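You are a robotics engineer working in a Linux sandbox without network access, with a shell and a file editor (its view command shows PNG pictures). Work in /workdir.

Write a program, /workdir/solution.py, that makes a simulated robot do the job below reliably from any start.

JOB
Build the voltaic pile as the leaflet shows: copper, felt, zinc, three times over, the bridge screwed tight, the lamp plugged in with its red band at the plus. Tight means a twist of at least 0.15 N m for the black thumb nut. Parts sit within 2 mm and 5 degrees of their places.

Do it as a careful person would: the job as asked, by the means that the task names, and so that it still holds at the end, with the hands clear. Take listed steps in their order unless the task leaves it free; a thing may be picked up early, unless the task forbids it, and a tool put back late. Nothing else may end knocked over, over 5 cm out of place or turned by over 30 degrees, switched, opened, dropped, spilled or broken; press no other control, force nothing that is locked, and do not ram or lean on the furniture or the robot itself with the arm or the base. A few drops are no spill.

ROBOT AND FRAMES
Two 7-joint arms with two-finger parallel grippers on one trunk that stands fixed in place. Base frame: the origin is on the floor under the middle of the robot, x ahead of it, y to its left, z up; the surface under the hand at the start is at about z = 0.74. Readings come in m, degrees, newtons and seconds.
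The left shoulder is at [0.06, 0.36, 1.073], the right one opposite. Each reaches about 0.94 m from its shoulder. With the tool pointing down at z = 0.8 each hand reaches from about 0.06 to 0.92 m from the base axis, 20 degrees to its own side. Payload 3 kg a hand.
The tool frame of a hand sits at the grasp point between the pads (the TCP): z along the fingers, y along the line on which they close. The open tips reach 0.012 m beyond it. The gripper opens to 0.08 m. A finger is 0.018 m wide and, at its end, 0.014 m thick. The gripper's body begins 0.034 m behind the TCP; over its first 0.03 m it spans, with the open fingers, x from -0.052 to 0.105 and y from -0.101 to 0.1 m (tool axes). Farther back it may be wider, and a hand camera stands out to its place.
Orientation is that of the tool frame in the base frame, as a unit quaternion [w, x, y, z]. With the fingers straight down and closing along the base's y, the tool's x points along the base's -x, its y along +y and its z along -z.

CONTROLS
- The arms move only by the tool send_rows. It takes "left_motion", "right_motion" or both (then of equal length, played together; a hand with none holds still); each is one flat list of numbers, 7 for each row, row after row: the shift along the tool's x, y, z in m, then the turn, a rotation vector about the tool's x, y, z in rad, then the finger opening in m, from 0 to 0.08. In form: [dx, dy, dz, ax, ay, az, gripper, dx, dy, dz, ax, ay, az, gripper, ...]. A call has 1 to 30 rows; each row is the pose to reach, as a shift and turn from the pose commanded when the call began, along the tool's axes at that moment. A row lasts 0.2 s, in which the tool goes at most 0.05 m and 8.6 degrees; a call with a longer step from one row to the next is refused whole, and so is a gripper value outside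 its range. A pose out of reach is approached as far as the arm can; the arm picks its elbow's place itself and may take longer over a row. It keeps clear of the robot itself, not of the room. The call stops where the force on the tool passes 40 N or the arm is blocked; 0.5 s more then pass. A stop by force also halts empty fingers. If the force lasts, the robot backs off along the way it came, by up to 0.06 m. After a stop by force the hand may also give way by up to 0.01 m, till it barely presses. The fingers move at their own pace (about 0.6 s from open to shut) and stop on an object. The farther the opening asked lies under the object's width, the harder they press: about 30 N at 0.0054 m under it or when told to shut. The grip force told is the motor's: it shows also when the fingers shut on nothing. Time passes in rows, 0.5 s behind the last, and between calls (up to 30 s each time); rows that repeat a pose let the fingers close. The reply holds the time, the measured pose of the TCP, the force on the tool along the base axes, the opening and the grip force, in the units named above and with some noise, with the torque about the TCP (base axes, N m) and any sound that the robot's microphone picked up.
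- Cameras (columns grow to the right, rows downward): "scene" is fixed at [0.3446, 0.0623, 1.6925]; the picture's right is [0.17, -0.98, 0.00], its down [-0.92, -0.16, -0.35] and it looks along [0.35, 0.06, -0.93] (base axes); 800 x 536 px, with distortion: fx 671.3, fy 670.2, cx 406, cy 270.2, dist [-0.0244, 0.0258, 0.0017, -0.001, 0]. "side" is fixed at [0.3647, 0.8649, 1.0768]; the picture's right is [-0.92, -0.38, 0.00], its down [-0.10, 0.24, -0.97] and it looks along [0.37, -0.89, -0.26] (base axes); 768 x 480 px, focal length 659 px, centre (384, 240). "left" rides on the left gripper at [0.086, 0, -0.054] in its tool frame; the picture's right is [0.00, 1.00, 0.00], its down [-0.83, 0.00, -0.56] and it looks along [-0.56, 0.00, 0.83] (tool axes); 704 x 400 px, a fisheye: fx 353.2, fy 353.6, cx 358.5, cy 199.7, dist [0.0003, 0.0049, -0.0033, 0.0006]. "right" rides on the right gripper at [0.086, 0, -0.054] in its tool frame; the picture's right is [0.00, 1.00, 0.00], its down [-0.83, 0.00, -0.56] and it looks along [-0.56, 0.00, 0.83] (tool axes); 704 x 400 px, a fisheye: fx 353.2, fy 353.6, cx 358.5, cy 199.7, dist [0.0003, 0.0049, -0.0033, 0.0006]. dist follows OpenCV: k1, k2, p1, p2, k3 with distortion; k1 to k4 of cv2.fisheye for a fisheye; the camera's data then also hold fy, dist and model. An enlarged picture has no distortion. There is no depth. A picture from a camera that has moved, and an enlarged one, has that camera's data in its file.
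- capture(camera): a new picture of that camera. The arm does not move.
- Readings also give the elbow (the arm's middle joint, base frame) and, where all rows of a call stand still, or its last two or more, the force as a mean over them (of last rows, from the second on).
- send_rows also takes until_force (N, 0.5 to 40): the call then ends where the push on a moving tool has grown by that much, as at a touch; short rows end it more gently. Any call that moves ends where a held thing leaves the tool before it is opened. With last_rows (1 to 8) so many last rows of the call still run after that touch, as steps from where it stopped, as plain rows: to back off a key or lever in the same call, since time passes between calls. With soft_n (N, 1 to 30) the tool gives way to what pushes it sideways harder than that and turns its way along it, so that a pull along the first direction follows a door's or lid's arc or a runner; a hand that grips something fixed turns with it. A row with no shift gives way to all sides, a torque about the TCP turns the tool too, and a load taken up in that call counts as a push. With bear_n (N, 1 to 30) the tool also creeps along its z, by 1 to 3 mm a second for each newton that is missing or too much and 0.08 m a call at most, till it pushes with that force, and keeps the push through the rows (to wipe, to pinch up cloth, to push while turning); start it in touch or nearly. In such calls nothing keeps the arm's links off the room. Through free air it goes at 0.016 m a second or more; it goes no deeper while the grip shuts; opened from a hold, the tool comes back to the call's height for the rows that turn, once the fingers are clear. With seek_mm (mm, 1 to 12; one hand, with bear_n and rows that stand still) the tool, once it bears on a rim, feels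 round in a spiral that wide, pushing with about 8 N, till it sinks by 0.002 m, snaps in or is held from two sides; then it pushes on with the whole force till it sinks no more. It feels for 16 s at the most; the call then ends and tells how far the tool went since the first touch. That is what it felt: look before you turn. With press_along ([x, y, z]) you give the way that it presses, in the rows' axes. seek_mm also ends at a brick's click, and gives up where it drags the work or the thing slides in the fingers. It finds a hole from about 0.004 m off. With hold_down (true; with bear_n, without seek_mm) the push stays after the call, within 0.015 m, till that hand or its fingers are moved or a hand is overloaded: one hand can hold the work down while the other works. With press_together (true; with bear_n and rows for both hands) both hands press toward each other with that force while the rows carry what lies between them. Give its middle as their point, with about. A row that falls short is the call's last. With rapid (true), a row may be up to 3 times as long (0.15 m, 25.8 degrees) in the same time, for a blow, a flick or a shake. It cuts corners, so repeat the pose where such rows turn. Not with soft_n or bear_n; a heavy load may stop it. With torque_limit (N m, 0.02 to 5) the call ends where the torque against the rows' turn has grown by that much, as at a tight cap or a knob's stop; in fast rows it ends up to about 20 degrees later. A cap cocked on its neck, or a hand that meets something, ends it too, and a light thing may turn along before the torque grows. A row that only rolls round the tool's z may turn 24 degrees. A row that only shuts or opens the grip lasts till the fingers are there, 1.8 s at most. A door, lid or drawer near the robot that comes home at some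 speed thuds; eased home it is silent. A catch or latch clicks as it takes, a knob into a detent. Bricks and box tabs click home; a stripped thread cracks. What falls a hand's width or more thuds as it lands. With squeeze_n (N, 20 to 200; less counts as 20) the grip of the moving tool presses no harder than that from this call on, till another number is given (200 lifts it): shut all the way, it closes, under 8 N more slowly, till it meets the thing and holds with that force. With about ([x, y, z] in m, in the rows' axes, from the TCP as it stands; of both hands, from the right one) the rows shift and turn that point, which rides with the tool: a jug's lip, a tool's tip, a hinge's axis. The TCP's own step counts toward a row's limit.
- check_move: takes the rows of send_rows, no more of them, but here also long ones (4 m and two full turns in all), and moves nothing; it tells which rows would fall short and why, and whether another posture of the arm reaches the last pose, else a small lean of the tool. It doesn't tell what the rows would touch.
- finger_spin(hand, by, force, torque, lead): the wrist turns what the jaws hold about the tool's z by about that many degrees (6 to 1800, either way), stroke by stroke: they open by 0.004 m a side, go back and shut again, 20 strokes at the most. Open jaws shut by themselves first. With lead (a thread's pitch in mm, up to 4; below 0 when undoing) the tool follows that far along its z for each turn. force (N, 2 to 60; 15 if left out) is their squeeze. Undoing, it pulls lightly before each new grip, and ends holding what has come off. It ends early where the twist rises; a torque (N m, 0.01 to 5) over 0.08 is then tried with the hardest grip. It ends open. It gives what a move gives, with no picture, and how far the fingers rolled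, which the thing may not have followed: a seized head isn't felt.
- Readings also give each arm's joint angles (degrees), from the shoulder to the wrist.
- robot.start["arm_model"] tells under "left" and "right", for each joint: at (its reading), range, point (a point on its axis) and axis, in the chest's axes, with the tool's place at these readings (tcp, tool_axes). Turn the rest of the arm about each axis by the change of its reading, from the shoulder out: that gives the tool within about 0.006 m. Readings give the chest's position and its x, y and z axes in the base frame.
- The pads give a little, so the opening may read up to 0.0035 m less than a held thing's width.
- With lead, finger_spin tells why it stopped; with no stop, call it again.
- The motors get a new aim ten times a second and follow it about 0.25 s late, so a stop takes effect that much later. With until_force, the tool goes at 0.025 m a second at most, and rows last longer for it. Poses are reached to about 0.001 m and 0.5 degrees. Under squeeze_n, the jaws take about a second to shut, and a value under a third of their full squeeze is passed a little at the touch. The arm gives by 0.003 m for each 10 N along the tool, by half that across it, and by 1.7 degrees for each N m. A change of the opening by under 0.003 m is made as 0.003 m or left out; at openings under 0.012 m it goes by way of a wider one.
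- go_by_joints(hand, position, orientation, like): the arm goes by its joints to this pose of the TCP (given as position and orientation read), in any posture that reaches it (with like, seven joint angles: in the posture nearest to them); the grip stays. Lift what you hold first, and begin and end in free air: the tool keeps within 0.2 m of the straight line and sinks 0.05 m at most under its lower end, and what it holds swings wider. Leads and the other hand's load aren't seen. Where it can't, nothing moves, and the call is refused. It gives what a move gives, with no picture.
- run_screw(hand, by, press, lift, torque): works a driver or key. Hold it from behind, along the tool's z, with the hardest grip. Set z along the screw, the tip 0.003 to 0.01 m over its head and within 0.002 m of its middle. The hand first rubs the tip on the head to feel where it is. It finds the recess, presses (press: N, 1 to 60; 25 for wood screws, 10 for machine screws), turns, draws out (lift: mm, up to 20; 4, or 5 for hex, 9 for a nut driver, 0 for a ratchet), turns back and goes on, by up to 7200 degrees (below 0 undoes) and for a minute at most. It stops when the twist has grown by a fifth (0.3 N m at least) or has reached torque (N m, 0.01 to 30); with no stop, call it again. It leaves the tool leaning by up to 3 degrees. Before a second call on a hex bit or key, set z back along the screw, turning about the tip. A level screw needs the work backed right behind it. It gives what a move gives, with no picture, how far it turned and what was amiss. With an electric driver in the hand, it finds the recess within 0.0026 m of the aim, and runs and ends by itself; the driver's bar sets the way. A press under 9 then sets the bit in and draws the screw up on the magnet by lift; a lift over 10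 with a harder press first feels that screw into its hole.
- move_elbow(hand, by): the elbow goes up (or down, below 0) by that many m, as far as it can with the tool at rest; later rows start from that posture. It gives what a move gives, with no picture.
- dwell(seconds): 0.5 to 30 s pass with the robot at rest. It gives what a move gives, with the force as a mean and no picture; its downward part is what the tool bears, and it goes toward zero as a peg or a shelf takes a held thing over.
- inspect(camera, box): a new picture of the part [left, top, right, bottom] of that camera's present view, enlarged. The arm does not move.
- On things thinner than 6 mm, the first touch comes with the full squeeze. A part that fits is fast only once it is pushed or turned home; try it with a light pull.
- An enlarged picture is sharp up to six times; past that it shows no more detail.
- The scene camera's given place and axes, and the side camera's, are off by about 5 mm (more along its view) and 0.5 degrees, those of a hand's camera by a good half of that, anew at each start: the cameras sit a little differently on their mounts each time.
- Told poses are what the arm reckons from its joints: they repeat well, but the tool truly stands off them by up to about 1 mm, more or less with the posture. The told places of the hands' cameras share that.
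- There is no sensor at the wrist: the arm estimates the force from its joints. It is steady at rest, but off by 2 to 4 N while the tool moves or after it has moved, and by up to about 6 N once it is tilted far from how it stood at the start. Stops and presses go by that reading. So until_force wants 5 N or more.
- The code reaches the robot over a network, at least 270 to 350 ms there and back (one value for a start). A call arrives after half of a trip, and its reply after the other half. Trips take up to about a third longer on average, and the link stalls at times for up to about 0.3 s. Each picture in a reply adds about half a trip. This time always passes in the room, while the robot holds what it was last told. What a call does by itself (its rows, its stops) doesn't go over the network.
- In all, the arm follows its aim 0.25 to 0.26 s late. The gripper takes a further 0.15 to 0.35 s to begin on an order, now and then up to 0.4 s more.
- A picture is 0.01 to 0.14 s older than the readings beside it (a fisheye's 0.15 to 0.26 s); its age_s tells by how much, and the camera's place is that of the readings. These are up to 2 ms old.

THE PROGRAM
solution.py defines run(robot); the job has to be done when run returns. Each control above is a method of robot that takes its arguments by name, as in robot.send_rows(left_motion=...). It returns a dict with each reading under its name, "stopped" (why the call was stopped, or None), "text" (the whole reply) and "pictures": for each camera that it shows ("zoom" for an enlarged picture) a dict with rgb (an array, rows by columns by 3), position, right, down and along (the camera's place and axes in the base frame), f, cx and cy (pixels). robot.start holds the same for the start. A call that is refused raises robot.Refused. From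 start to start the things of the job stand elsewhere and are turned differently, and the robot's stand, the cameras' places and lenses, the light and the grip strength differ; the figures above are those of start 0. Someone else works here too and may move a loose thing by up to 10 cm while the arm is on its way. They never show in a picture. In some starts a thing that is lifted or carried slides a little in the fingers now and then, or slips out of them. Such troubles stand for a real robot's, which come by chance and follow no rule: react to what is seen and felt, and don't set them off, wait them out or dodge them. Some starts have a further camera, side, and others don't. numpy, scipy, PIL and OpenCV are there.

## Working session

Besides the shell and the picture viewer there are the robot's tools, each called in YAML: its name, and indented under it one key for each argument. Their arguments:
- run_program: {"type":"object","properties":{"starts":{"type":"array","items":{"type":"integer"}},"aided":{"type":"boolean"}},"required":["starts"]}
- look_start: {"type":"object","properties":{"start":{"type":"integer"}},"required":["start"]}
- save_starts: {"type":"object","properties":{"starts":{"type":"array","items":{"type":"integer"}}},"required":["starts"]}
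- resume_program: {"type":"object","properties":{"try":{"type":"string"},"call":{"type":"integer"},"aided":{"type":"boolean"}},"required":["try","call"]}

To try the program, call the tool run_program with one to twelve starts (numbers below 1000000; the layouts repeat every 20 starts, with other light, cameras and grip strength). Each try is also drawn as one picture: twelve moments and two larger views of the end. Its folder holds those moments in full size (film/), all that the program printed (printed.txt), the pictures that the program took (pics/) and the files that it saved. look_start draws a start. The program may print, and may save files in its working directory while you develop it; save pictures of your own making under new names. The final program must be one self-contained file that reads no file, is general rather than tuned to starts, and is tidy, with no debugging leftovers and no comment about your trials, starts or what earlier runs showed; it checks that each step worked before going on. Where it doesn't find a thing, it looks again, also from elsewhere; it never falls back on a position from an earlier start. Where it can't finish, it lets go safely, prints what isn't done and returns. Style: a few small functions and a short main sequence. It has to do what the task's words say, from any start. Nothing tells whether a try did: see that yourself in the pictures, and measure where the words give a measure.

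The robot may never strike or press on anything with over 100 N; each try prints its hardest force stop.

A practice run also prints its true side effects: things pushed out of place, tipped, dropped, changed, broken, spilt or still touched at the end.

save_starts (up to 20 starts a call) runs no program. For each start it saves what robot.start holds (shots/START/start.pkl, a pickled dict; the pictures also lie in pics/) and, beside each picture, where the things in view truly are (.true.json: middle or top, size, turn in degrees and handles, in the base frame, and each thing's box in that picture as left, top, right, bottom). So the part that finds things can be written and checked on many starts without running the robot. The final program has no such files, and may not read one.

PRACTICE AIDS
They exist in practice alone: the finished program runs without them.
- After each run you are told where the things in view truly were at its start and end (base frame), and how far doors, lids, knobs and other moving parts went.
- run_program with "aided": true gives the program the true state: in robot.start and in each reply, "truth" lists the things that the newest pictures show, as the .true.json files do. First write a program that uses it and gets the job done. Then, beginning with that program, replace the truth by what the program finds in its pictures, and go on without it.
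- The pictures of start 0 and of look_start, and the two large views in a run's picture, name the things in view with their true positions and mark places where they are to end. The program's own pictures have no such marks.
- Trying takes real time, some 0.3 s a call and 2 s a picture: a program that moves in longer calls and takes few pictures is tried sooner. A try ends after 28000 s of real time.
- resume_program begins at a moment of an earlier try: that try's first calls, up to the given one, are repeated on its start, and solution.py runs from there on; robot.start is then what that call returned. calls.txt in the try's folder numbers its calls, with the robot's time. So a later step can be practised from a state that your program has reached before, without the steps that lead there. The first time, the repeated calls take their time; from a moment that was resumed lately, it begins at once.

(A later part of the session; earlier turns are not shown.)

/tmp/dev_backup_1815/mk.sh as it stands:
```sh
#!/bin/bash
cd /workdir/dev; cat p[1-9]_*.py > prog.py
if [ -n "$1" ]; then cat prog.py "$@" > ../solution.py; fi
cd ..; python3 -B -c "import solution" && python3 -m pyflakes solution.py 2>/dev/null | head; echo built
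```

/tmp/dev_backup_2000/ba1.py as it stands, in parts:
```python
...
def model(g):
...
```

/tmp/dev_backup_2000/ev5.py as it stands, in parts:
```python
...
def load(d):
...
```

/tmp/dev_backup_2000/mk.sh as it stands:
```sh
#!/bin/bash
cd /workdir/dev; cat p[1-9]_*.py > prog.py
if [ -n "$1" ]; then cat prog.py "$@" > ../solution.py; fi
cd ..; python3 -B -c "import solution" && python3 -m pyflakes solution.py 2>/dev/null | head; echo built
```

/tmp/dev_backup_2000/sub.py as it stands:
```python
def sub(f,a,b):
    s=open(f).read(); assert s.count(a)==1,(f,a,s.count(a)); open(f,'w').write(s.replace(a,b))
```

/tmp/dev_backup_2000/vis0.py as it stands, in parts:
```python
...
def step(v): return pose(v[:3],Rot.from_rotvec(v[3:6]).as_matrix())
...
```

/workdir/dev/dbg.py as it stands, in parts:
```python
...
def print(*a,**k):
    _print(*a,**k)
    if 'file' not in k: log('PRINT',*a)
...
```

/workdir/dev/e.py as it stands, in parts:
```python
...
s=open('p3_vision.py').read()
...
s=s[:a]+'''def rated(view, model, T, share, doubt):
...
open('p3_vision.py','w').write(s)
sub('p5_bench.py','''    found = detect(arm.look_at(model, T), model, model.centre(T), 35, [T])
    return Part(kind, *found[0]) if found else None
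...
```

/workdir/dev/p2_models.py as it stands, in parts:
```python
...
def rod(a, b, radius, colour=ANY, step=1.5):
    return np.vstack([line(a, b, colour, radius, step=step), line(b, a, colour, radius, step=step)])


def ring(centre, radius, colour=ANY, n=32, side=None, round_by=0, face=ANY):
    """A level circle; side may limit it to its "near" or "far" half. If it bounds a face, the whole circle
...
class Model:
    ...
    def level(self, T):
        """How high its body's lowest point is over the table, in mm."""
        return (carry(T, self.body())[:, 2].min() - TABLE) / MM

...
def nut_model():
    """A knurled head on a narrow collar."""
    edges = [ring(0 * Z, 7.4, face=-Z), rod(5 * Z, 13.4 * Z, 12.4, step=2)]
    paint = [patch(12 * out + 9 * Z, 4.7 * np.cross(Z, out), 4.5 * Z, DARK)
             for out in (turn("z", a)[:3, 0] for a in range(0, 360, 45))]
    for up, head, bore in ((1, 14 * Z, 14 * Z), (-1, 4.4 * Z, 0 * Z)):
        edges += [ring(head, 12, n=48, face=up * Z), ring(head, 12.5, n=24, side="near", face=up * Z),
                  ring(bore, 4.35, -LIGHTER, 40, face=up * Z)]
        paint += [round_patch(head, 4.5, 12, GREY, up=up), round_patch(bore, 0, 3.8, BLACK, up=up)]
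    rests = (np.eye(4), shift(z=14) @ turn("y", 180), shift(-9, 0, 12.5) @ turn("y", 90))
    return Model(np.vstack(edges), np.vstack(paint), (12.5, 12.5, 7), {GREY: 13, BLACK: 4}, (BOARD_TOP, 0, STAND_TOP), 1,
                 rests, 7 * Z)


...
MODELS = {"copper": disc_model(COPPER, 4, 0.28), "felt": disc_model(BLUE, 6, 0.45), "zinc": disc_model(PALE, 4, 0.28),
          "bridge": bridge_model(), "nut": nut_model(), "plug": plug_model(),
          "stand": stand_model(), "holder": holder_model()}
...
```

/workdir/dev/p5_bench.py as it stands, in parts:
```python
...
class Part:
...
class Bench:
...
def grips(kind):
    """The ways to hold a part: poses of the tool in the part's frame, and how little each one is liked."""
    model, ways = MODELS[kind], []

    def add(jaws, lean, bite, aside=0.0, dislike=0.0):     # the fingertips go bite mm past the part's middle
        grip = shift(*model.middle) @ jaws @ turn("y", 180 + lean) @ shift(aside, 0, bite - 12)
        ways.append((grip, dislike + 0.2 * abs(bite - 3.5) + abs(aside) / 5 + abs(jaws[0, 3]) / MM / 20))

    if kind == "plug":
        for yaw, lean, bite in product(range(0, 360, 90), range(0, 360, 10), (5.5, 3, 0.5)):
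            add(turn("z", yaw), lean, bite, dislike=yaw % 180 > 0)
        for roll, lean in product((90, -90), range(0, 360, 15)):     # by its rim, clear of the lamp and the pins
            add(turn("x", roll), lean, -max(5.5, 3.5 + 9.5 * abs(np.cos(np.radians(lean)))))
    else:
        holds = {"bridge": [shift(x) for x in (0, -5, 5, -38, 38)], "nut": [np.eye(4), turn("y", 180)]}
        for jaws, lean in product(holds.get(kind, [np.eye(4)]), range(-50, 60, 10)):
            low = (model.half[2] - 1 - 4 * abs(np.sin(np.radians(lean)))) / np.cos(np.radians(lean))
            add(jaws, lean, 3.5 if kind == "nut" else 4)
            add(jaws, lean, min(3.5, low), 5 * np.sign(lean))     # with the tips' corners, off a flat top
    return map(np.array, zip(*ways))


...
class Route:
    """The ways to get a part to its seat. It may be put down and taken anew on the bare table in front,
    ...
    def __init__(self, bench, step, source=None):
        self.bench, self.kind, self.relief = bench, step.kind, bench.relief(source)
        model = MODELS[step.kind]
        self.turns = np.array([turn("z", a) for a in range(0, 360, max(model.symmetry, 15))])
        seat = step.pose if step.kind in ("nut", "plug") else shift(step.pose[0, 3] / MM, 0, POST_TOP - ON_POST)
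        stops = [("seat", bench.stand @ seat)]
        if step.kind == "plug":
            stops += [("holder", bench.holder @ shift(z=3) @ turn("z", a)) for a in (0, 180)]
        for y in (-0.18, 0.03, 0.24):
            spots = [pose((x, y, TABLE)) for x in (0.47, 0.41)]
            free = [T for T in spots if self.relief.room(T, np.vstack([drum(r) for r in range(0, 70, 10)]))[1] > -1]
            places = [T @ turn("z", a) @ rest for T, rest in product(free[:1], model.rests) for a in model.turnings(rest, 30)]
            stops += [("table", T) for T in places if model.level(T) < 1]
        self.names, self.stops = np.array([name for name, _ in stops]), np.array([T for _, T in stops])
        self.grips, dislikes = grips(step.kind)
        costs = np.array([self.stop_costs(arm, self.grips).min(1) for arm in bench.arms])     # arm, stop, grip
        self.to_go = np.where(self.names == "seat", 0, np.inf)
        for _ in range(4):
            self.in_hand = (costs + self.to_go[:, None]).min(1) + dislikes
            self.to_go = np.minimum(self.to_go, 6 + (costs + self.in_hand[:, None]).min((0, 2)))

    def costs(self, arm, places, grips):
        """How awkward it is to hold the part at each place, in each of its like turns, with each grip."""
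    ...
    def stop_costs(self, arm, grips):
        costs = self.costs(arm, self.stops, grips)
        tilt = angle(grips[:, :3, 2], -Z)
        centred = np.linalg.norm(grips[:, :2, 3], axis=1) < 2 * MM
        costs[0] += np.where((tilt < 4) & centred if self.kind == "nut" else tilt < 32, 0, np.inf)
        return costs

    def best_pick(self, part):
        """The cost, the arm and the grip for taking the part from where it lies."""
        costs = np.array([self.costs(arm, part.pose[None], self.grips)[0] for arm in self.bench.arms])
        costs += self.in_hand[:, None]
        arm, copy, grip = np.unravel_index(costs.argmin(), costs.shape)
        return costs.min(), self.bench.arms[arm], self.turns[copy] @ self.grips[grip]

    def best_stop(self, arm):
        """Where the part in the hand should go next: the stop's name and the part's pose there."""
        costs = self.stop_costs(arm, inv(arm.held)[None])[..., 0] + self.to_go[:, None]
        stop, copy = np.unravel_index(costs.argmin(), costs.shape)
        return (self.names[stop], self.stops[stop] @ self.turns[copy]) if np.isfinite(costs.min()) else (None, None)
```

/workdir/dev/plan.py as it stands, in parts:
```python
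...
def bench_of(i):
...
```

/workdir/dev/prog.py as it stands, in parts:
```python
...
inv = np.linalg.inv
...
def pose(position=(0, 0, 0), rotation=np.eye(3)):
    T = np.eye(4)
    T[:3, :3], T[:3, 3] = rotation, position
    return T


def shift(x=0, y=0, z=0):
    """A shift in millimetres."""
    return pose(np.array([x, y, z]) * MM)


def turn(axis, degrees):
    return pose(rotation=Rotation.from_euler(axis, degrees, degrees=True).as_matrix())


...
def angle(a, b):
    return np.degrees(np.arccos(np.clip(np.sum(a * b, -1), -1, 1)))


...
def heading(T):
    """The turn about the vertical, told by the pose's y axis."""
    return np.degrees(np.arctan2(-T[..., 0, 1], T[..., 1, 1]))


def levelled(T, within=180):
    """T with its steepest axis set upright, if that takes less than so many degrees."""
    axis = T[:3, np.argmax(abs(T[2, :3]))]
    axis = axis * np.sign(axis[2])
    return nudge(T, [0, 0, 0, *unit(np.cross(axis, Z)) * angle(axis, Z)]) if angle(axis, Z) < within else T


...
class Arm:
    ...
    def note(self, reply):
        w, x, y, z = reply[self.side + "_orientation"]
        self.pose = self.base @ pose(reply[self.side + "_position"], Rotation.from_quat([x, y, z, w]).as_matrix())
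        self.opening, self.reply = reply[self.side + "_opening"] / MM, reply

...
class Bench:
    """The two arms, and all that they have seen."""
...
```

```bash
cd /workdir/dev; python3 - <<'E'
from sub import sub
sub('p2_models.py','''    edges = [ring(0 * Z, 7.4, face=-Z), rod(5 * Z, 13.4 * Z, 12.4, step=2)]
''','''    collar = ring(0 * Z, 7.3, n=24, side="near", face=-Z)
    collar[:, 8] = -1     # from above the head hides it
    edges = [collar, ring(0 * Z, 7.3, face=-Z), rod(5 * Z, 13.4 * Z, 12.7, step=2)]
''')
sub('p5_bench.py','''        self.turns = np.array([turn("z", a) for a in range(0, 360, max(model.symmetry, 15))])
''','''        tips = (0, 10, -10) if step.kind == "nut" else (0,)     # set down so tipped, a nut falls onto its side or collar
        self.turns = np.array([turn("z", a) @ turn("y", tip) for tip in tips for a in range(0, 360, max(model.symmetry, 15))])
        self.tipped = np.where(self.turns[:, 2, 2:3] < 0.99, np.inf, 0)
''')
sub('p5_bench.py','''        costs = np.array([self.stop_costs(arm, self.grips).min(1) for arm in bench.arms])     # arm, stop, grip
''','''        costs = np.array([self.stop_costs(arm, self.grips) for arm in bench.arms])     # arm, stop, turn, grip
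        put, take = costs.min(2), (costs + self.tipped).min(2)
''')
sub('p5_bench.py','''            self.in_hand = (costs + self.to_go[:, None]).min(1) + dislikes
            self.to_go = np.minimum(self.to_go, 6 + (costs + self.in_hand[:, None]).min((0, 2)))''','''            self.in_hand = (put + self.to_go[:, None]).min(1) + dislikes
            self.to_go = np.minimum(self.to_go, 6 + (take + self.in_hand[:, None]).min((0, 2)))''')
sub('p5_bench.py','''        costs = self.costs(arm, self.stops, grips)
''','''        costs = self.costs(arm, self.stops, grips) + 2 * np.isinf(self.tipped)
''')
sub('p5_bench.py','''else tilt < 32, 0, np.inf)
''','''else tilt < 32, self.tipped, np.inf)
''')
sub('p5_bench.py','''        costs += self.in_hand[:, None]
''','''        costs += self.in_hand[:, None] + self.tipped
''')
E
./mk.sh dbg.py
cat > e7.py <<'E'
from plan import *
b=bench_of(19); b.placed,b.todo=b.todo[:10],b.todo[10:]; b.loose=[]; step=b.todo[0]
t=time.time(); r=Route(b,step); print('t',time.time()-t)
M=MODELS['nut']; T=pose((.561,0,.74))@M.rests[1]
for i in range(5):
    c,arm,g=r.best_pick(Part('nut',T)); H=T@g; print('pick',round(c,1),arm.side,'yaw %.0f tilt %.0f'%(heading(H),angle(H[:3,2],-Z)),'xz',H[2,0].round(2))
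    arm.held=inv(g); arm.held=arm.held@turn('z',heading(inv(arm.held))); n,U=r.best_stop(arm); H=U@inv(arm.held); print('  put',n,U[:3,3],'nut tilt %.0f'%angle(U[:3,2],Z),'yaw %.0f tilt %.0f'%(heading(H),angle(H[:3,2],-Z)),H[2,0].round(2))
    if n=='seat': break
    T=levelled(U,30); T=shift(z=-M.level(T))@T
E
OMP_NUM_THREADS=1 python3 e7.py; OMP_NUM_THREADS=1 python3 plan.py | tail -21
```

```text
built
t 0.5041933059692383
pick inf left yaw -0 tilt 130 xz 0.77
0 l0.1/0 l0.1/0 l0.1/0 l0.1/0 l0.1/0 l0.1/0 r0.1/0 r0.5/10 l0.1/0 r0.4/0 r0.1/0 r0.2/0
1 r0.1/0 l0.1/0 r0.1/0 l0.1/0 l0.1/0 l0.1/0 l0.1/0 r0.1/0 l0.1/0 r4.4/10 r0.1/0 r0.2/0
2 l0.1/0 r0.1/0 r0.1/0 r0.1/0 l0.1/0 l0.1/0 l0.1/0 l0.1/0 l0.1/0 r0.3/0 r0.1/0 r0.1/0
3 l0.1/0 l0.1/0 l0.1/0 l0.1/0 l0.1/0 l0.1/0 r0.1/0 r0.1/0 l0.1/0 r0.3/0 r0.1/0 r0.1/0
4 l0.1/0 l0.1/0 l0.1/0 l0.1/0 l0.1/0 l0.1/0 l0.1/0 r0.2/0 r0.1/0 l3.3/0 r0.1/0 r6.4/0
5 r0.1/0 l0.1/0 l0.1/0 r0.1/0 r0.1/0 r0.1/0 l0.1/0 l0.1/0 l0.1/0 r0.7/0 r0.1/0 r0.2/0
6 l0.1/0 l0.1/0 l0.1/0 l0.1/0 l0.1/0 l0.1/0 r0.1/0 r0.1/0 l0.1/0 r0.4/0 r0.1/0 r0.2/0
drawn 7
7 r0.1/0 l0.1/0 r0.1/0 l0.1/0 l0.1/0 l0.1/0 l0.1/0 r0.1/0 l0.1/0 r0.3/0 r0.1/0 r0.1/0
8 r0.1/0 l0.1/0 r0.1/0 l0.1/0 l0.1/0 l0.1/0 l0.1/0 r0.1/0 l0.1/0 r0.8/0 r0.1/0 r0.1/0
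9 l0.1/0 l0.1/0 l0.1/0 l0.1/0 l0.1/0 l0.1/0 l0.2/0 l1.9/20 l0.1/0 l8.1/20 r6.6/0 r7.0/10
10 l0.1/0 l0.1/0 l0.1/0 l0.1/0 l0.1/0 l0.1/0 l0.2/0 r1.4/20 l0.1/0 l7.1/30 r6.3/0 r7.1/10
11 r0.1/0 l0.1/0 l0.1/0 l0.1/0 l0.1/0 l0.1/0 l0.1/0 r0.1/0 l0.1/0 r0.6/0 r0.1/0 r0.1/0
12 r0.1/0 l0.1/0 l0.1/0 l0.1/0 r0.1/0 r0.1/0 l0.1/0 l0.1/0 l0.1/0 r0.6/0 r0.1/0 r0.4/0
13 r0.1/0 l0.1/0 r0.1/0 l0.1/0 l0.1/0 l0.1/0 l0.1/0 r0.1/0 l0.1/0 r0.5/0 r0.1/0 r0.1/0
14 l0.1/0 l0.1/0 l0.1/0 l0.1/0 l0.1/0 l0.1/0 l0.1/0 r0.4/10 l0.1/0 r0.9/0 r1.5/0 r0.1/0
15 l0.1/0 l0.1/0 r0.1/0 r0.1/0 l0.1/0 l0.1/0 l0.1/0 r0.1/0 l0.1/0 r0.6/0 r0.1/0 r0.2/0
16 l0.1/0 r0.1/0 r0.1/0 l0.1/0 l0.1/0 l0.1/0 l0.1/0 l0.1/0 l0.1/0 r0.7/0 r0.1/0 r2.8/0
17 l0.1/0 l0.1/0 r0.1/0 r0.1/0 l0.1/0 l0.1/0 l0.1/0 r0.1/0 l0.1/0 r1.4/0 r0.1/0 r0.1/0
18 l0.1/0 l0.1/0 l0.1/0 r0.1/0 r0.1/0 r0.1/0 l0.1/0 l0.1/0 l0.1/0 r0.6/0 r0.1/0 r0.1/0
19 l0.1/0 l0.1/0 l0.1/0 l0.1/0 l0.1/0 l0.1/0 l0.1/0 r0.1/0 l0.1/0 r0.8/0 r0.1/0 r0.1/0Traceback (most recent call last):
  File "/workdir/dev/e7.py", line 7, in <module>
    arm.held=inv(g); arm.held=arm.held@turn('z',heading(inv(arm.held))); n,U=r.best_stop(arm); H=U@inv(arm.held); print('  put',n,U[:3,3],'nut tilt %.0f'%angle(U[:3,2],Z),'yaw %.0f tilt %.0f'%(heading(H),angle(H[:3,2],-Z)),H[2,0].round(2))
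                                                                                                 ~^~~~~~~~~~~~~~
ValueError: matmul: Input operand 0 does not have enough dimensions (has 0, gufunc core with signature (n?,k),(k,m?)->(n?,m?) requires 1)
```

```bash
cd /workdir/dev; cat > e8.py <<'E'
from plan import *
b=bench_of(19); b.placed,b.todo=b.todo[:10],b.todo[10:]; b.loose=[]; step=b.todo[0]
r=Route(b,step); print(r.to_go, len(r.stops))
costs=np.array([r.stop_costs(a,r.grips) for a in b.arms]); put,take=costs.min(2).min(0),(costs+r.tipped).min(2).min(0)
tilt=np.array([round(angle(T[:3,2],Z)) for T in r.stops])
for gi,g in enumerate(r.grips):
    print('%4.0f'%np.degrees(np.arctan2(-g[0,2],-g[2,2])),(inv(g)@[0,0,.007,1])[[0,2]]*1e3,*['| %d put %.1f take %.1f'%(t,put[1:][tilt[1:]==t,gi].min(),take[1:][tilt[1:]==t,gi].min()) for t in (0,90,180)])
E
OMP_NUM_THREADS=1 python3 e8.py
```

```text
[0.   6.13  inf  inf  inf  inf  inf  inf  inf  inf  inf  inf  inf  inf  inf 6.13  inf  inf  inf  inf  inf  inf  inf  inf  inf  inf  inf  inf  inf 6.13  inf  inf  inf  inf  inf  inf  inf  inf  inf
  inf  inf  inf  inf] 43
 -50 [-0.   8.5] | 0 put inf take inf | 90 put 2.6 take 2.6 | 180 put inf take inf
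 -50 [5.  8.5] | 0 put inf take inf | 90 put 3.0 take 3.0 | 180 put inf take inf
 -40 [0.  8.5] | 0 put inf take inf | 90 put 4.2 take 4.2 | 180 put inf take inf
 -40 [5.  8.5] | 0 put 3.8 take inf | 90 put 4.9 take inf | 180 put inf take inf
 -30 [0.  8.5] | 0 put 3.1 take inf | 90 put 6.1 take inf | 180 put inf take inf
 -30 [5.  8.5] | 0 put 1.8 take 1.8 | 90 put 6.5 take inf | 180 put inf take inf
 -20 [0.  8.5] | 0 put 1.1 take 1.1 | 90 put inf take inf | 180 put inf take inf
 -20 [5.  8.5] | 0 put 0.9 take 0.9 | 90 put inf take inf | 180 put inf take inf
 -10 [-0.   8.5] | 0 put 0.4 take 0.4 | 90 put inf take inf | 180 put inf take inf
 -10 [5.  8.5] | 0 put 0.3 take 0.3 | 90 put inf take inf | 180 put inf take inf
  -0 [0.  8.5] | 0 put 0.1 take 0.1 | 90 put inf take inf | 180 put inf take inf
  -0 [0.  8.5] | 0 put 0.1 take 0.1 | 90 put inf take inf | 180 put inf take inf
  10 [0.  8.5] | 0 put 0.4 take 0.4 | 90 put inf take inf | 180 put inf take inf
  10 [-5.   8.5] | 0 put 0.3 take 0.3 | 90 put inf take inf | 180 put inf take inf
  20 [0.  8.5] | 0 put 1.1 take 1.1 | 90 put inf take inf | 180 put inf take inf
  20 [-5.   8.5] | 0 put 0.9 take 0.9 | 90 put inf take inf | 180 put inf take inf
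  30 [0.  8.5] | 0 put 3.1 take inf | 90 put inf take inf | 180 put inf take inf
  30 [-5.   8.5] | 0 put 1.7 take 1.7 | 90 put inf take inf | 180 put inf take inf
  40 [-0.   8.5] | 0 put inf take inf | 90 put inf take inf | 180 put inf take inf
  40 [-5.   8.5] | 0 put 2.9 take 2.9 | 90 put inf take inf | 180 put inf take inf
  50 [0.  8.5] | 0 put inf take inf | 90 put 3.5 take inf | 180 put inf take inf
  50 [-5.   8.5] | 0 put 4.4 take 4.4 | 90 put 3.6 take inf | 180 put inf take inf
 130 [0.  8.5] | 0 put inf take inf | 90 put 2.6 take 2.6 | 180 put inf take inf
 130 [5.  8.5] | 0 put inf take inf | 90 put 3.0 take 3.0 | 180 put inf take inf
 140 [0.  8.5] | 0 put inf take inf | 90 put 4.2 take 4.2 | 180 put inf take inf
 140 [5.  8.5] | 0 put inf take inf | 90 put inf take inf | 180 put 3.8 take inf
 150 [0.  8.5] | 0 put inf take inf | 90 put 6.3 take inf | 180 put 3.1 take inf
 150 [5.  8.5] | 0 put inf take inf | 90 put inf take inf | 180 put 1.8 take 1.8
 160 [0.  8.5] | 0 put inf take inf | 90 put inf take inf | 180 put 1.1 take 1.1
 160 [5.  8.5] | 0 put inf take inf | 90 put inf take inf | 180 put 0.9 take 0.9
 170 [0.  8.5] | 0 put inf take inf | 90 put inf take inf | 180 put 0.4 take 0.4
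 170 [5.  8.5] | 0 put inf take inf | 90 put inf take inf | 180 put 0.3 take 0.3
 180 [0.  8.5] | 0 put inf take inf | 90 put inf take inf | 180 put 0.1 take 0.1
 180 [0.  8.5] | 0 put inf take inf | 90 put inf take inf | 180 put 0.1 take 0.1
-170 [0.  8.5] | 0 put inf take inf | 90 put inf take inf | 180 put 0.4 take 0.4
-170 [-5.   8.5] | 0 put inf take inf | 90 put inf take inf | 180 put 0.3 take 0.3
-160 [0.  8.5] | 0 put inf take inf | 90 put inf take inf | 180 put 1.1 take 1.1
-160 [-5.   8.5] | 0 put inf take inf | 90 put inf take inf | 180 put 0.9 take 0.9
-150 [0.  8.5] | 0 put inf take inf | 90 put inf take inf | 180 put 3.1 take inf
-150 [-5.   8.5] | 0 put inf take inf | 90 put inf take inf | 180 put 1.7 take 1.7
-140 [-0.   8.5] | 0 put inf take inf | 90 put inf take inf | 180 put inf take inf
-140 [-5.   8.5] | 0 put inf take inf | 90 put inf take inf | 180 put 2.9 take 2.9
-130 [-0.   8.5] | 0 put inf take inf | 90 put 3.5 take inf | 180 put inf take inf
-130 [-5.   8.5] | 0 put inf take inf | 90 put 3.9 take inf | 180 put 4.4 take 4.4
```

```bash
cd /workdir/dev; python3 - <<'E'
from sub import sub
sub('p5_bench.py','''            add(jaws, lean, 3.5 if kind == "nut" else 4)
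            add(jaws, lean, min(3.5, low), 5 * np.sign(lean))     # with the tips' corners, off a flat top
''','''            bite, aside = (3.5, 3) if kind == "nut" else (4, 5)
            add(jaws, lean, bite)
            add(jaws, lean, min(bite - 1, low), aside * np.sign(lean))     # with the tips' corners, off a flat top
''')
E
./mk.sh dbg.py; OMP_NUM_THREADS=1 python3 e8.py | awk 'NR<9 || /^ *(50|40|-130|-140) /'; OMP_NUM_THREADS=1 python3 e7.py
```

```text
built
[ 0.    6.13 36.27 21.74 21.38 21.14 21.17 21.43 33.58 33.12 21.53 21.27 32.6  32.83 22.22  6.13 36.33   inf   inf 32.55 32.44 21.27   inf   inf   inf 21.41 21.21 21.32   inf  6.13 36.43 21.73 22.17
 22.74 32.55 32.44 21.4  32.92 33.33 33.88 21.33 21.2  21.4 ] 43
 -50 [-0.   8.5] | 0 put inf take inf | 90 put 2.6 take 2.6 | 180 put inf take inf
 -50 [3.  9.5] | 0 put inf take inf | 90 put 2.8 take 2.8 | 180 put inf take inf
 -40 [0.  8.5] | 0 put inf take inf | 90 put 4.2 take 4.2 | 180 put inf take inf
 -40 [3.  9.5] | 0 put 3.8 take inf | 90 put 4.4 take 4.4 | 180 put inf take inf
 -30 [0.  8.5] | 0 put 3.1 take inf | 90 put 6.1 take inf | 180 put inf take inf
 -30 [3.  9.5] | 0 put 1.8 take 1.8 | 90 put 6.2 take inf | 180 put inf take inf
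  40 [-0.   8.5] | 0 put inf take inf | 90 put inf take inf | 180 put inf take inf
  40 [-3.   9.5] | 0 put 3.0 take 3.0 | 90 put inf take inf | 180 put inf take inf
  50 [0.  8.5] | 0 put inf take inf | 90 put 3.5 take inf | 180 put inf take inf
  50 [-3.   9.5] | 0 put 4.5 take 4.5 | 90 put 3.5 take inf | 180 put inf take inf
-140 [-0.   8.5] | 0 put inf take inf | 90 put inf take inf | 180 put inf take inf
-140 [-3.   9.5] | 0 put inf take inf | 90 put inf take inf | 180 put 3.0 take 3.0
-130 [-0.   8.5] | 0 put inf take inf | 90 put 3.5 take inf | 180 put inf take inf
-130 [-3.   9.5] | 0 put inf take inf | 90 put 3.6 take inf | 180 put 4.5 take 4.5
t 0.40185070037841797
pick 30.7 right yaw 135 tilt 30 xz -0.5
  put table [ 0.41 -0.17  0.75] nut tilt 100 yaw 60 tilt 50 0.77
pick 15.3 left yaw -120 tilt 50 xz 0.77
  put table [ 0.41 -0.18  0.74] nut tilt 10 yaw -135 tilt 30 -0.5
pick 0.1 left yaw -105 tilt 0 xz 0.0
  put seat [0.58 0.11 0.81] nut tilt 0 yaw -70 tilt 0 -0.0
```

```bash
cd /workdir/dev; sed -n '311,322p' ../runs/038_start19/calls.txt; cat > mkres.py <<'E'
# builds res.py: a harness that takes the job up at a given step, from a resumed state
import sys,pickle,base64,zlib
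i,placed=int(sys.argv[1]),int(sys.argv[2]); last=list(map(float,sys.argv[3:5])) or [.6,0]
from plan import *
b=bench_of(i); st=pickle.load(open(f'/workdir/shots/{i}/start.pkl','rb'))
st={k:v for k,v in st.items() if k not in('truth','arm_model','text')}
st['pictures']={s:{**st['pictures'][s],'rgb':st['pictures'][s]['rgb'][::8,::8].copy()} for s in('left','right')}
blob=base64.b64encode(zlib.compress(pickle.dumps((st,b.boards,b.holder,b.wall)))).decode()
open('res.py','w').write(f'''
import pickle,base64,zlib
_S=pickle.loads(zlib.decompress(base64.b64decode("{blob}")))
_B0=Bench.__init__
def _B1(s,robot):
    now=robot.start; st=_S[0]
    for p in st['pictures'].values(): p['rgb']=cv2.resize(p['rgb'],(704,400))
    robot.start=st; _B0(s,robot)
    for a in s.arms: a.note(now); a.jaws=max(a.opening,30)
    s.boards,s.holder,s.wall=_S[1:]; s.placed,s.todo=s.todo[:{placed}],s.todo[{placed}:]; s.last_seen=np.array({last})
Bench.__init__=_B1
Bench.note_boards=lambda s:None
''')
E
OMP_NUM_THREADS=1 python3 mkres.py 19 10 0.56 0 && ./mk.sh dbg.py res.py
```

```text
311 690.1 s dwell
312 693.1 s dwell
313 693.5 s capture
314 695.4 s send_rows
315 697.1 s send_rows
316 700.4 s send_rows
317 700.9 s inspect
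318 701.8 s inspect
319 707.0 s send_rows
320 711.3 s send_rows
321 713.3 s send_rows
322 713.7 s inspect
built
```

resume_program:
  try: "038_start19"
  call: 315
  aided: true

```text
start 19: the program ran to its end; ended at 1897 s after 363 calls; force stops 0; side effects: none; picture: runs/039_start19/film.png
truly, at the start (base frame, m): pile stand middle [0.64, 0.113, 0.78], turned 5.0 degrees; copper disc middle [0.715, 0.36, 0.759], turned -97.0 degrees; felt disc middle [0.572, 0.378, 0.76], turned -97.0 degrees; zinc disc middle [0.544, -0.129, 0.759], turned -86.0 degrees; copper disc middle [0.562, 0.303, 0.759], turned -97.0 degrees; felt disc middle [0.688, -0.118, 0.76], turned -86.0 degrees; zinc disc middle [0.634, 0.294, 0.759], turned -97.0 degrees; copper disc middle [0.616, -0.124, 0.759], turned -86.0 degrees; felt disc middle [0.705, 0.285, 0.76], turned -97.0 degrees; zinc disc middle [0.643, 0.369, 0.759], turned -97.0 degrees; brass bridge middle [0.671, -0.188, 0.759], turned 4.0 degrees; black thumb nut middle [0.667, -0.25, 0.755], turned 79.0 degrees; black thumb nut middle [0.616, -0.246, 0.755], turned -86.0 degrees; lamp plug middle [0.504, -0.221, 0.756], turned -176.0 degrees; fittings board middle [0.62, -0.176, 0.753], turned -86.0 degrees; disc board middle [0.638, 0.332, 0.75], turned -97.0 degrees
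truly, at the end (base frame, m): pile stand middle [0.64, 0.113, 0.78], turned 5.0 degrees; copper disc middle [0.578, 0.107, 0.795], turned -133.0 degrees; felt disc middle [0.578, 0.107, 0.772], turned -128.0 degrees; zinc disc middle [0.578, 0.108, 0.777], turned -45.0 degrees; copper disc middle [0.578, 0.108, 0.781], turned -123.0 degrees; felt disc middle [0.578, 0.108, 0.8], turned -69.0 degrees; zinc disc middle [0.578, 0.108, 0.804], turned -109.0 degrees; copper disc middle [0.577, 0.108, 0.767], turned -69.0 degrees; felt disc middle [0.578, 0.108, 0.786], turned -125.0 degrees; zinc disc middle [0.578, 0.108, 0.791], turned -132.0 degrees; brass bridge middle [0.614, 0.11, 0.809], turned -175.0 degrees; black thumb nut middle [0.578, 0.107, 0.818], turned -72.0 degrees; black thumb nut middle [0.652, 0.114, 0.818], turned 65.0 degrees; lamp plug middle [0.717, 0.12, 0.771], turned 5.0 degrees; orange t-shirt middle [0.589, 0.647, 0.771], its own corners (two of the hem, then the upper outer ends) [[0.621, 0.658, 0.749], [0.595, 0.665, 0.741], [0.531, 0.733, 0.741], [0.616, 0.547, 0.742]], the middle of its top edge [0.545, 0.63, 0.742], 21% lying open; disc board middle [0.638, 0.332, 0.75], turned -97.0 degrees
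Step 11: the nut is no longer where it was.
Step 11: no hand can take the nut where it lies.
Step 11: no hand can take the nut where it lies.
Step 11: no hand can take the nut where it lies.
Step 11: the part slipped out of the fingers.
Step 11: the part slipped out of the fingers.
Step 13: the hand met something on its way to the plug.
The pile is built.
```

```bash
cd /workdir; sed -n '/step 11 /,/step 12 /p' runs/039_start19/log.txt | grep -vE "travel<|lift_elbow|fit scan (plug)|q0.00" | cut -c1-175 | head -90
```

```text
[52 809s] ==== step 11 nut
[55 817s]   fit pick_up nut [561.9  -1.7 754.1] y-0.3 t180.0 q0.42 p0.87 d [   0.5    0.1   14.   -22.8 -178.5   -0. ]
[59 827s]   fit pick_up nut [561.5  -1.  754.1] y-4.0 t180.0 q0.32 p0.66 d [-0.4  0.7  0.  -0.   0.   0.3]
[59 827s] PRINT Step 11: the nut is no longer where it was.
[66 840s]   fit scan nut [561.5  -1.7 740. ] y-6.5 t0.0 q0.83 p0.97 d [ 0.1 -0.1  0.  -0.  -0.  -0. ]
[70 852s]   fit pick_up nut [561.8  -1.6 754.1] y-7.5 t180.0 q0.41 p0.87 d [   0.3    0.    14.   -20.4 -178.8   -0. ]
[77 871s]   fit pick_up nut [561.4   2.1 745. ] y7.9 t2.3 q0.66 p0.92 d [ -0.4   3.8  -9.   19.6 177.6   3. ]
[84 887s]   fit pick_up nut [561.9  -1.5 754.1] y-0.5 t180.0 q0.38 p0.87 d [   0.4   -3.7    9.   -19.6 -177.6   -3. ]
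[91 905s]   fit pick_up nut [560.8   2.5 744.4] y3.3 t3.0 q0.64 p0.96 d [  -1.     4.1   -9.7  -20.6 -177.5   -4.2]
[91 905s] PRINT Step 11: no hand can take the nut where it lies.
[98 919s]   fit scan nut [561.7  -1.6 740. ] y0.0 t0.0 q0.79 p0.97 d [ 0.2 -0.2  0.  -0.  -0.  -0. ]
[104 937s]   fit pick_up nut [561.3   1.1 754.1] y1.5 t180.0 q0.37 p0.88 d [ -0.4   2.7  14.1  -0.8 180.   -0. ]
[110 950s]   fit pick_up nut [561.4   1.4 740. ] y3.5 t0.0 q0.72 p0.94 d [  0.1   0.3 -14.1  -1.5 180.   -0. ]
[116 963s]   fit pick_up nut [561.3   1.1 754.1] y-13.3 t180.0 q0.46 p0.89 d [  -0.1   -0.4   14.1    1.9 -180.     0. ]
[122 975s]   fit pick_up nut [561.6   1.5 740. ] y-11.9 t0.0 q0.70 p0.94 d [   0.3    0.5  -14.1    2.8 -180.    -0. ]
[122 975s] PRINT Step 11: no hand can take the nut where it lies.
[130 992s]   fit scan nut [561.6  -1.6 740. ] y-1.3 t0.0 q0.83 p0.97 d [ 0.1 -0.2  0.  -0.  -0.  -0. ]
[135 1009s]   fit pick_up nut [561.4   1.1 754.1] y7.2 t180.0 q0.43 p0.88 d [  -0.2    2.7   14.    -3.3 -180.     0. ]
[142 1026s]   fit pick_up nut [560.5  -0.9 744.3] y-9.6 t1.5 q0.59 p0.95 d [  -0.9   -2.    -9.8   -2.2 -178.6   -0.9]
[149 1042s]   fit pick_up nut [561.3   1.2 754.1] y1.2 t180.0 q0.41 p0.88 d [  0.8   2.1   9.8   2.2 178.6   0.9]
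[156 1059s]   fit pick_up nut [560.8  -1.2 744.8] y1.1 t0.2 q0.58 p0.95 d [  -0.5   -2.3   -9.3   -2.7 -179.9    0.2]
[156 1059s] PRINT Step 11: no hand can take the nut where it lies.
[160 1067s]   fit scan nut [561.7  -1.7 740. ] y-0.7 t0.0 q0.83 p0.96 d [ 0.2 -0.3  0.  -0.  -0.  -0. ]
[165 1083s]   fit pick_up nut [561.2   1.3 754.1] y-7.2 t180.0 q0.43 p0.87 d [ -0.5   2.9  14.    1.4 180.   -0. ]
[171 1098s]   fit pick_up nut [561.7   1.8 754.1] y5.0 t180.0 q0.39 p0.75 d [0.5 0.5 0.  0.  0.  0.2]
[172 1105s] L close_on<pick_up [560.7   0.5 780.7] F [-0.5, -1.3, -0.7] o 32.7 0.0 {'until_force': 15}    E124
[173 1107s] L close_on<pick_up [559.5   0.1 756.2] F [0.3, -1.5, -0.2] o 32.7 0.1 {'until_force': 8}    E103
[174 1109s] L grip<close_on [559.5   0.1 756.1] F [0.4, -1.4, -0.3] o 24.3 29.1     E103
[175 1112s] L close_on<pick_up [559.9  -0.1 775.4] F [1.2, -0.7, -0.1] o 24.3 28.5     E109
[175 1112s] STOP nut table [ 404.3 -189.9  755.7] y-120.1 t130.1
[180 1123s] L grip<travel [530.3 -36.5 857.6] F [0.2, -0.4, -0.5] o 36.1 0.0     E224
[180 1123s] PRINT Step 11: the part slipped out of the fingers.
[184 1131s]   fit scan nut [540.9 -37.1 752.5] y-25.5 t90.0 q0.64 p0.91 d [ 0.4  0.3 -2.2  2.6  4.8 -0.3]
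[187 1141s]   fit pick_up nut [540.5 -36.8 752.5] y-25.4 t90.0 q0.56 p0.93 d [-0.4  0.3 -0.  -0.  -0.   0.1]
[188 1145s] R close_on<pick_up [550.9 -42.  782.4] F [-2.3, 1.4, 2.6] o 33.4 0.1 {'until_force': 15}    E-263
[189 1148s] R close_on<pick_up [551.8 -42.  758. ] F [-0.4, 0.2, 2.5] o 33.4 0.0 {'until_force': 8}    E-259
[190 1150s] R grip<close_on [551.7 -42.  758. ] F [0.0, 0.3, 2.3] o 24.7 28.5     E-259
[191 1152s] R close_on<pick_up [552.  -42.1 778. ] F [-1.1, 0.0, 1.3] o 24.7 29.0     E-262
[191 1152s] STOP nut table [ 411.7 -177.1  759.4] y59.8 t140.2
[195 1161s]   fit check_load nut [ 405.3 -189.5  802.5] y59.9 t89.3 q0.53 p0.88 d [-0.1 -1.9  1.1  0.4 -0.2 -0.3]
[195 1161s]   fit check_load nut [ 405.3 -189.5  802.3] y60.1 t89.7 q0.54 p0.88 d [-0.   0.  -0.2  0.  -0.  -0. ]
[197 1169s] R lay_down<advance [ 412.1 -175.9  757.6] F [-3.2, -1.5, 5.8] o 24.7 29.0 {'until_force': 6}    E-254
[198 1170s] R grip<let_go [ 411.9 -176.1  756.5] F [-2.7, -0.9, 1.9] o 34.6 0.2     E-254
[202 1178s]   fit pick_up nut [ 405.9 -188.5  756.7] y59.3 t89.1 q0.60 p1.00 d [ 0.2 -0.   4.2  0.8 -0.5 -0.4]
[204 1181s]   fit pick_up nut [ 405.9 -188.3  756.8] y59.4 t88.9 q0.71 p0.99 d [ 0.   0.2  0.1  0.2 -0.1  0. ]
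[205 1186s] R close_on<pick_up [ 413.7 -174.2  785.3] F [-1.0, -0.5, 2.8] o 34.6 0.1 {'until_force': 15}    E-246
[206 1189s] R close_on<pick_up [ 414.3 -174.1  759. ] F [-0.5, 0.6, 2.8] o 34.6 0.0 {'until_force': 8}    E-236
[207 1191s] R grip<close_on [ 414.3 -174.1  759. ] F [-0.4, 0.7, 3.0] o 24.7 29.1     E-236
[208 1194s] R close_on<pick_up [ 414.5 -174.5  779. ] F [-3.1, -0.5, 2.7] o 24.7 29.1     E-241
[208 1194s] STOP nut table [410.2 239.7 756.9] y120.0 t149.8
[215 1206s]   fit check_load nut [409.3 239.9 788.8] y120.2 t10.5 q0.69 p0.85 d [ 0.  -0.1 -0.3 -0.5 -0.1  0.2]
[215 1206s]   fit check_load nut [409.2 239.3 788.9] y120.0 t10.0 q0.71 p0.85 d [-0.1 -0.6  0.1 -0.  -0.  -0. ]
[217 1214s] R lay_down<advance [410.3 240.5 757. ] F [1.2, 1.3, 4.9] o 24.7 29.4 {'until_force': 6}    E-182
[218 1216s] R grip<let_go [410.3 240.5 756.9] F [1.1, 1.0, 4.0] o 34.6 0.0     E-182
[223 1226s]   fit pick_up nut [409.8 241.3 740. ] y7.2 t0.0 q0.68 p0.84 d [-0.3  1.2  0.   0.   0.   0.2]
[224 1231s] R close_on<pick_up [409.5 241.1 779.2] F [-1.3, -0.2, 1.5] o 34.6 0.1 {'until_force': 15}    E-99
[225 1234s] R close_on<pick_up [409.9 241.4 754.3] F [-1.1, 0.3, 3.0] o 34.6 0.1 {'until_force': 8}    E-93
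[226 1236s] R grip<close_on [409.9 241.4 754.3] F [-1.1, 0.2, 2.9] o 24.7 28.7     E-93
[227 1238s] R close_on<pick_up [409.6 241.1 774. ] F [-0.8, 0.5, 2.3] o 24.7 29.2     E-98
[227 1238s] STOP nut seat [578.7 105.7 826.2] y80.1 t179.8
[231 1247s] R grip<travel [486.1 180.4 863.8] F [-1.6, 1.2, 1.2] o 36.9 0.0     E-139
[231 1247s] PRINT Step 11: the part slipped out of the fingers.
[236 1256s]   fit scan nut [443.3 215.  740. ] y0.6 t0.0 q0.82 p0.98 d [-0.3  0.4 -8.  -0.  -0.  -0.3]
[237 1256s]   fit scan nut [611.5 175.7 772.4] y-70.6 t90.0 q0.26 p0.95 d [-7.5  0.7 11.9  0.   0.  -0. ]
[242 1274s]   fit pick_up nut [444.6 212.6 740. ] y5.9 t0.0 q0.70 p0.84 d [ 1.3 -2.3  0.   0.   0.   0.3]
[243 1279s] R close_on<pick_up [444.4 212.7 779. ] F [-0.7, 0.7, 2.8] o 33.1 0.1 {'until_force': 15}    E-131
[244 1282s] R close_on<pick_up [444.6 213.  754.5] F [-0.2, 0.0, 2.2] o 33.1 0.0 {'until_force': 8}    E-125
[245 1284s] R grip<close_on [444.6 213.  754.5] F [-0.2, -0.1, 2.1] o 24.7 28.8     E-125
[246 1286s] R close_on<pick_up [444.2 212.6 773.7] F [-1.0, -0.8, 1.6] o 24.7 29.8     E-130
[246 1286s] STOP nut seat [578.7 106.  826.4] y80.1 t179.9
[249 1292s]   fit check_load nut [579.4 104.6 860.2] y80.5 t0.1 q0.86 p0.83 d [ 0.5 -0.9  0.8 -0.4 -0.   0. ]
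[249 1292s]   fit check_load nut [579.5 105.  860. ] y80.5 t0.3 q0.87 p0.82 d [ 0.   0.4 -0.2 -0.  -0.  -0. ]
[250 1292s]   fit check_stand stand [640.6 111.  760.2] y5.1 t0.0 q0.58 p0.70 d [ 0.2 -0.1  0.2  0.  -0.  -0. ]
[251 1296s] R approach<screw_on [578.4 106.1 847.5] F [0.3, 1.8, 1.5] o 24.7 29.2 {'until_force': 12}    E-181
[252 1298s] R approach<screw_on [578.4 106.2 835.5] F [0.1, 2.2, 1.8] o 24.7 28.8 {'until_force': 12}    E-178
[253 1300s] R screw_on<advance [578.3 106.5 832. ] F [-0.4, 1.2, 1.7] o 24.7 28.9 {'until_force': 6} stopped in row 5 (right hand): the force on the tool changed by as much as
[254 1352s] R spin<tighten [578.4 107.1 830.3] F [-1.6, 1.7, 1.9] o 39.1 0.1 {'by': 720, 'force': 15, 'torque': 0.25, 'lead': 1.25}   720.0 E-200
[255 1353s] R tighten<screw_on [578.8 106.  829.6] F [-1.1, 1.7, 2.3] o 39.1 0.1 {'until_force': 10}    E-202
[256 1404s] R spin<tighten [577.9 106.2 828.2] F [-2.3, 0.9, 2.0] o 39.1 0.0 {'by': 720, 'force': 15, 'torque': 0.25, 'lead': 1.25}   720.0 E-208
[257 1406s] R tighten<screw_on [578.7 106.2 826.3] F [-1.4, 0.5, 0.8] o 39.1 0.0 {'until_force': 10}    E-208
[258 1456s] R spin<tighten [578.4 106.4 825.3] F [-1.6, 2.2, 2.4] o 39.5 0.1 {'by': 720, 'force': 15, 'torque': 0.25, 'lead': 1.25} the twist at the wrist rose to the torque a
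[259 1460s] R tighten<screw_on [578.7 106.5 824.7] F [-1.8, 0.3, 2.2] o 39.5 0.3 {'until_force': 10}    E-210
[260 1476s] R spin<tighten [578.3 106.6 824.6] F [-2.4, -1.2, 2.0] o 38.4 0.0 {'by': 720, 'force': 40, 'torque': 0.25, 'lead': 1.25} the twist at the wrist rose to the torque 
[261 1479s] R tighten<screw_on [578.5 107.  824.9] F [-2.1, 0.0, 2.0] o 38.4 0.1 {'until_force': 10}    E-210
[262 1492s] R spin<tighten [578.4 106.9 824.9] F [-0.6, 0.6, 1.5] o 38.8 0.0 {'by': 720, 'force': 40, 'torque': 0.25, 'lead': 1.25} the twist at the wrist rose to the torque a
[263 1494s] R is_seated<attempt [578.  106.4 873.8] F [-1.5, 1.2, 2.4] o 38.8 0.1     E-214
[264 1494s]   fit is_seated nut [578.6 105.1 810.7] y5.1 t0.5 q0.82 p0.82 d [-0.3 -0.4  0.2 -0.4 -0.3  0. ]
[264 1494s] ==== step 12 nut
```

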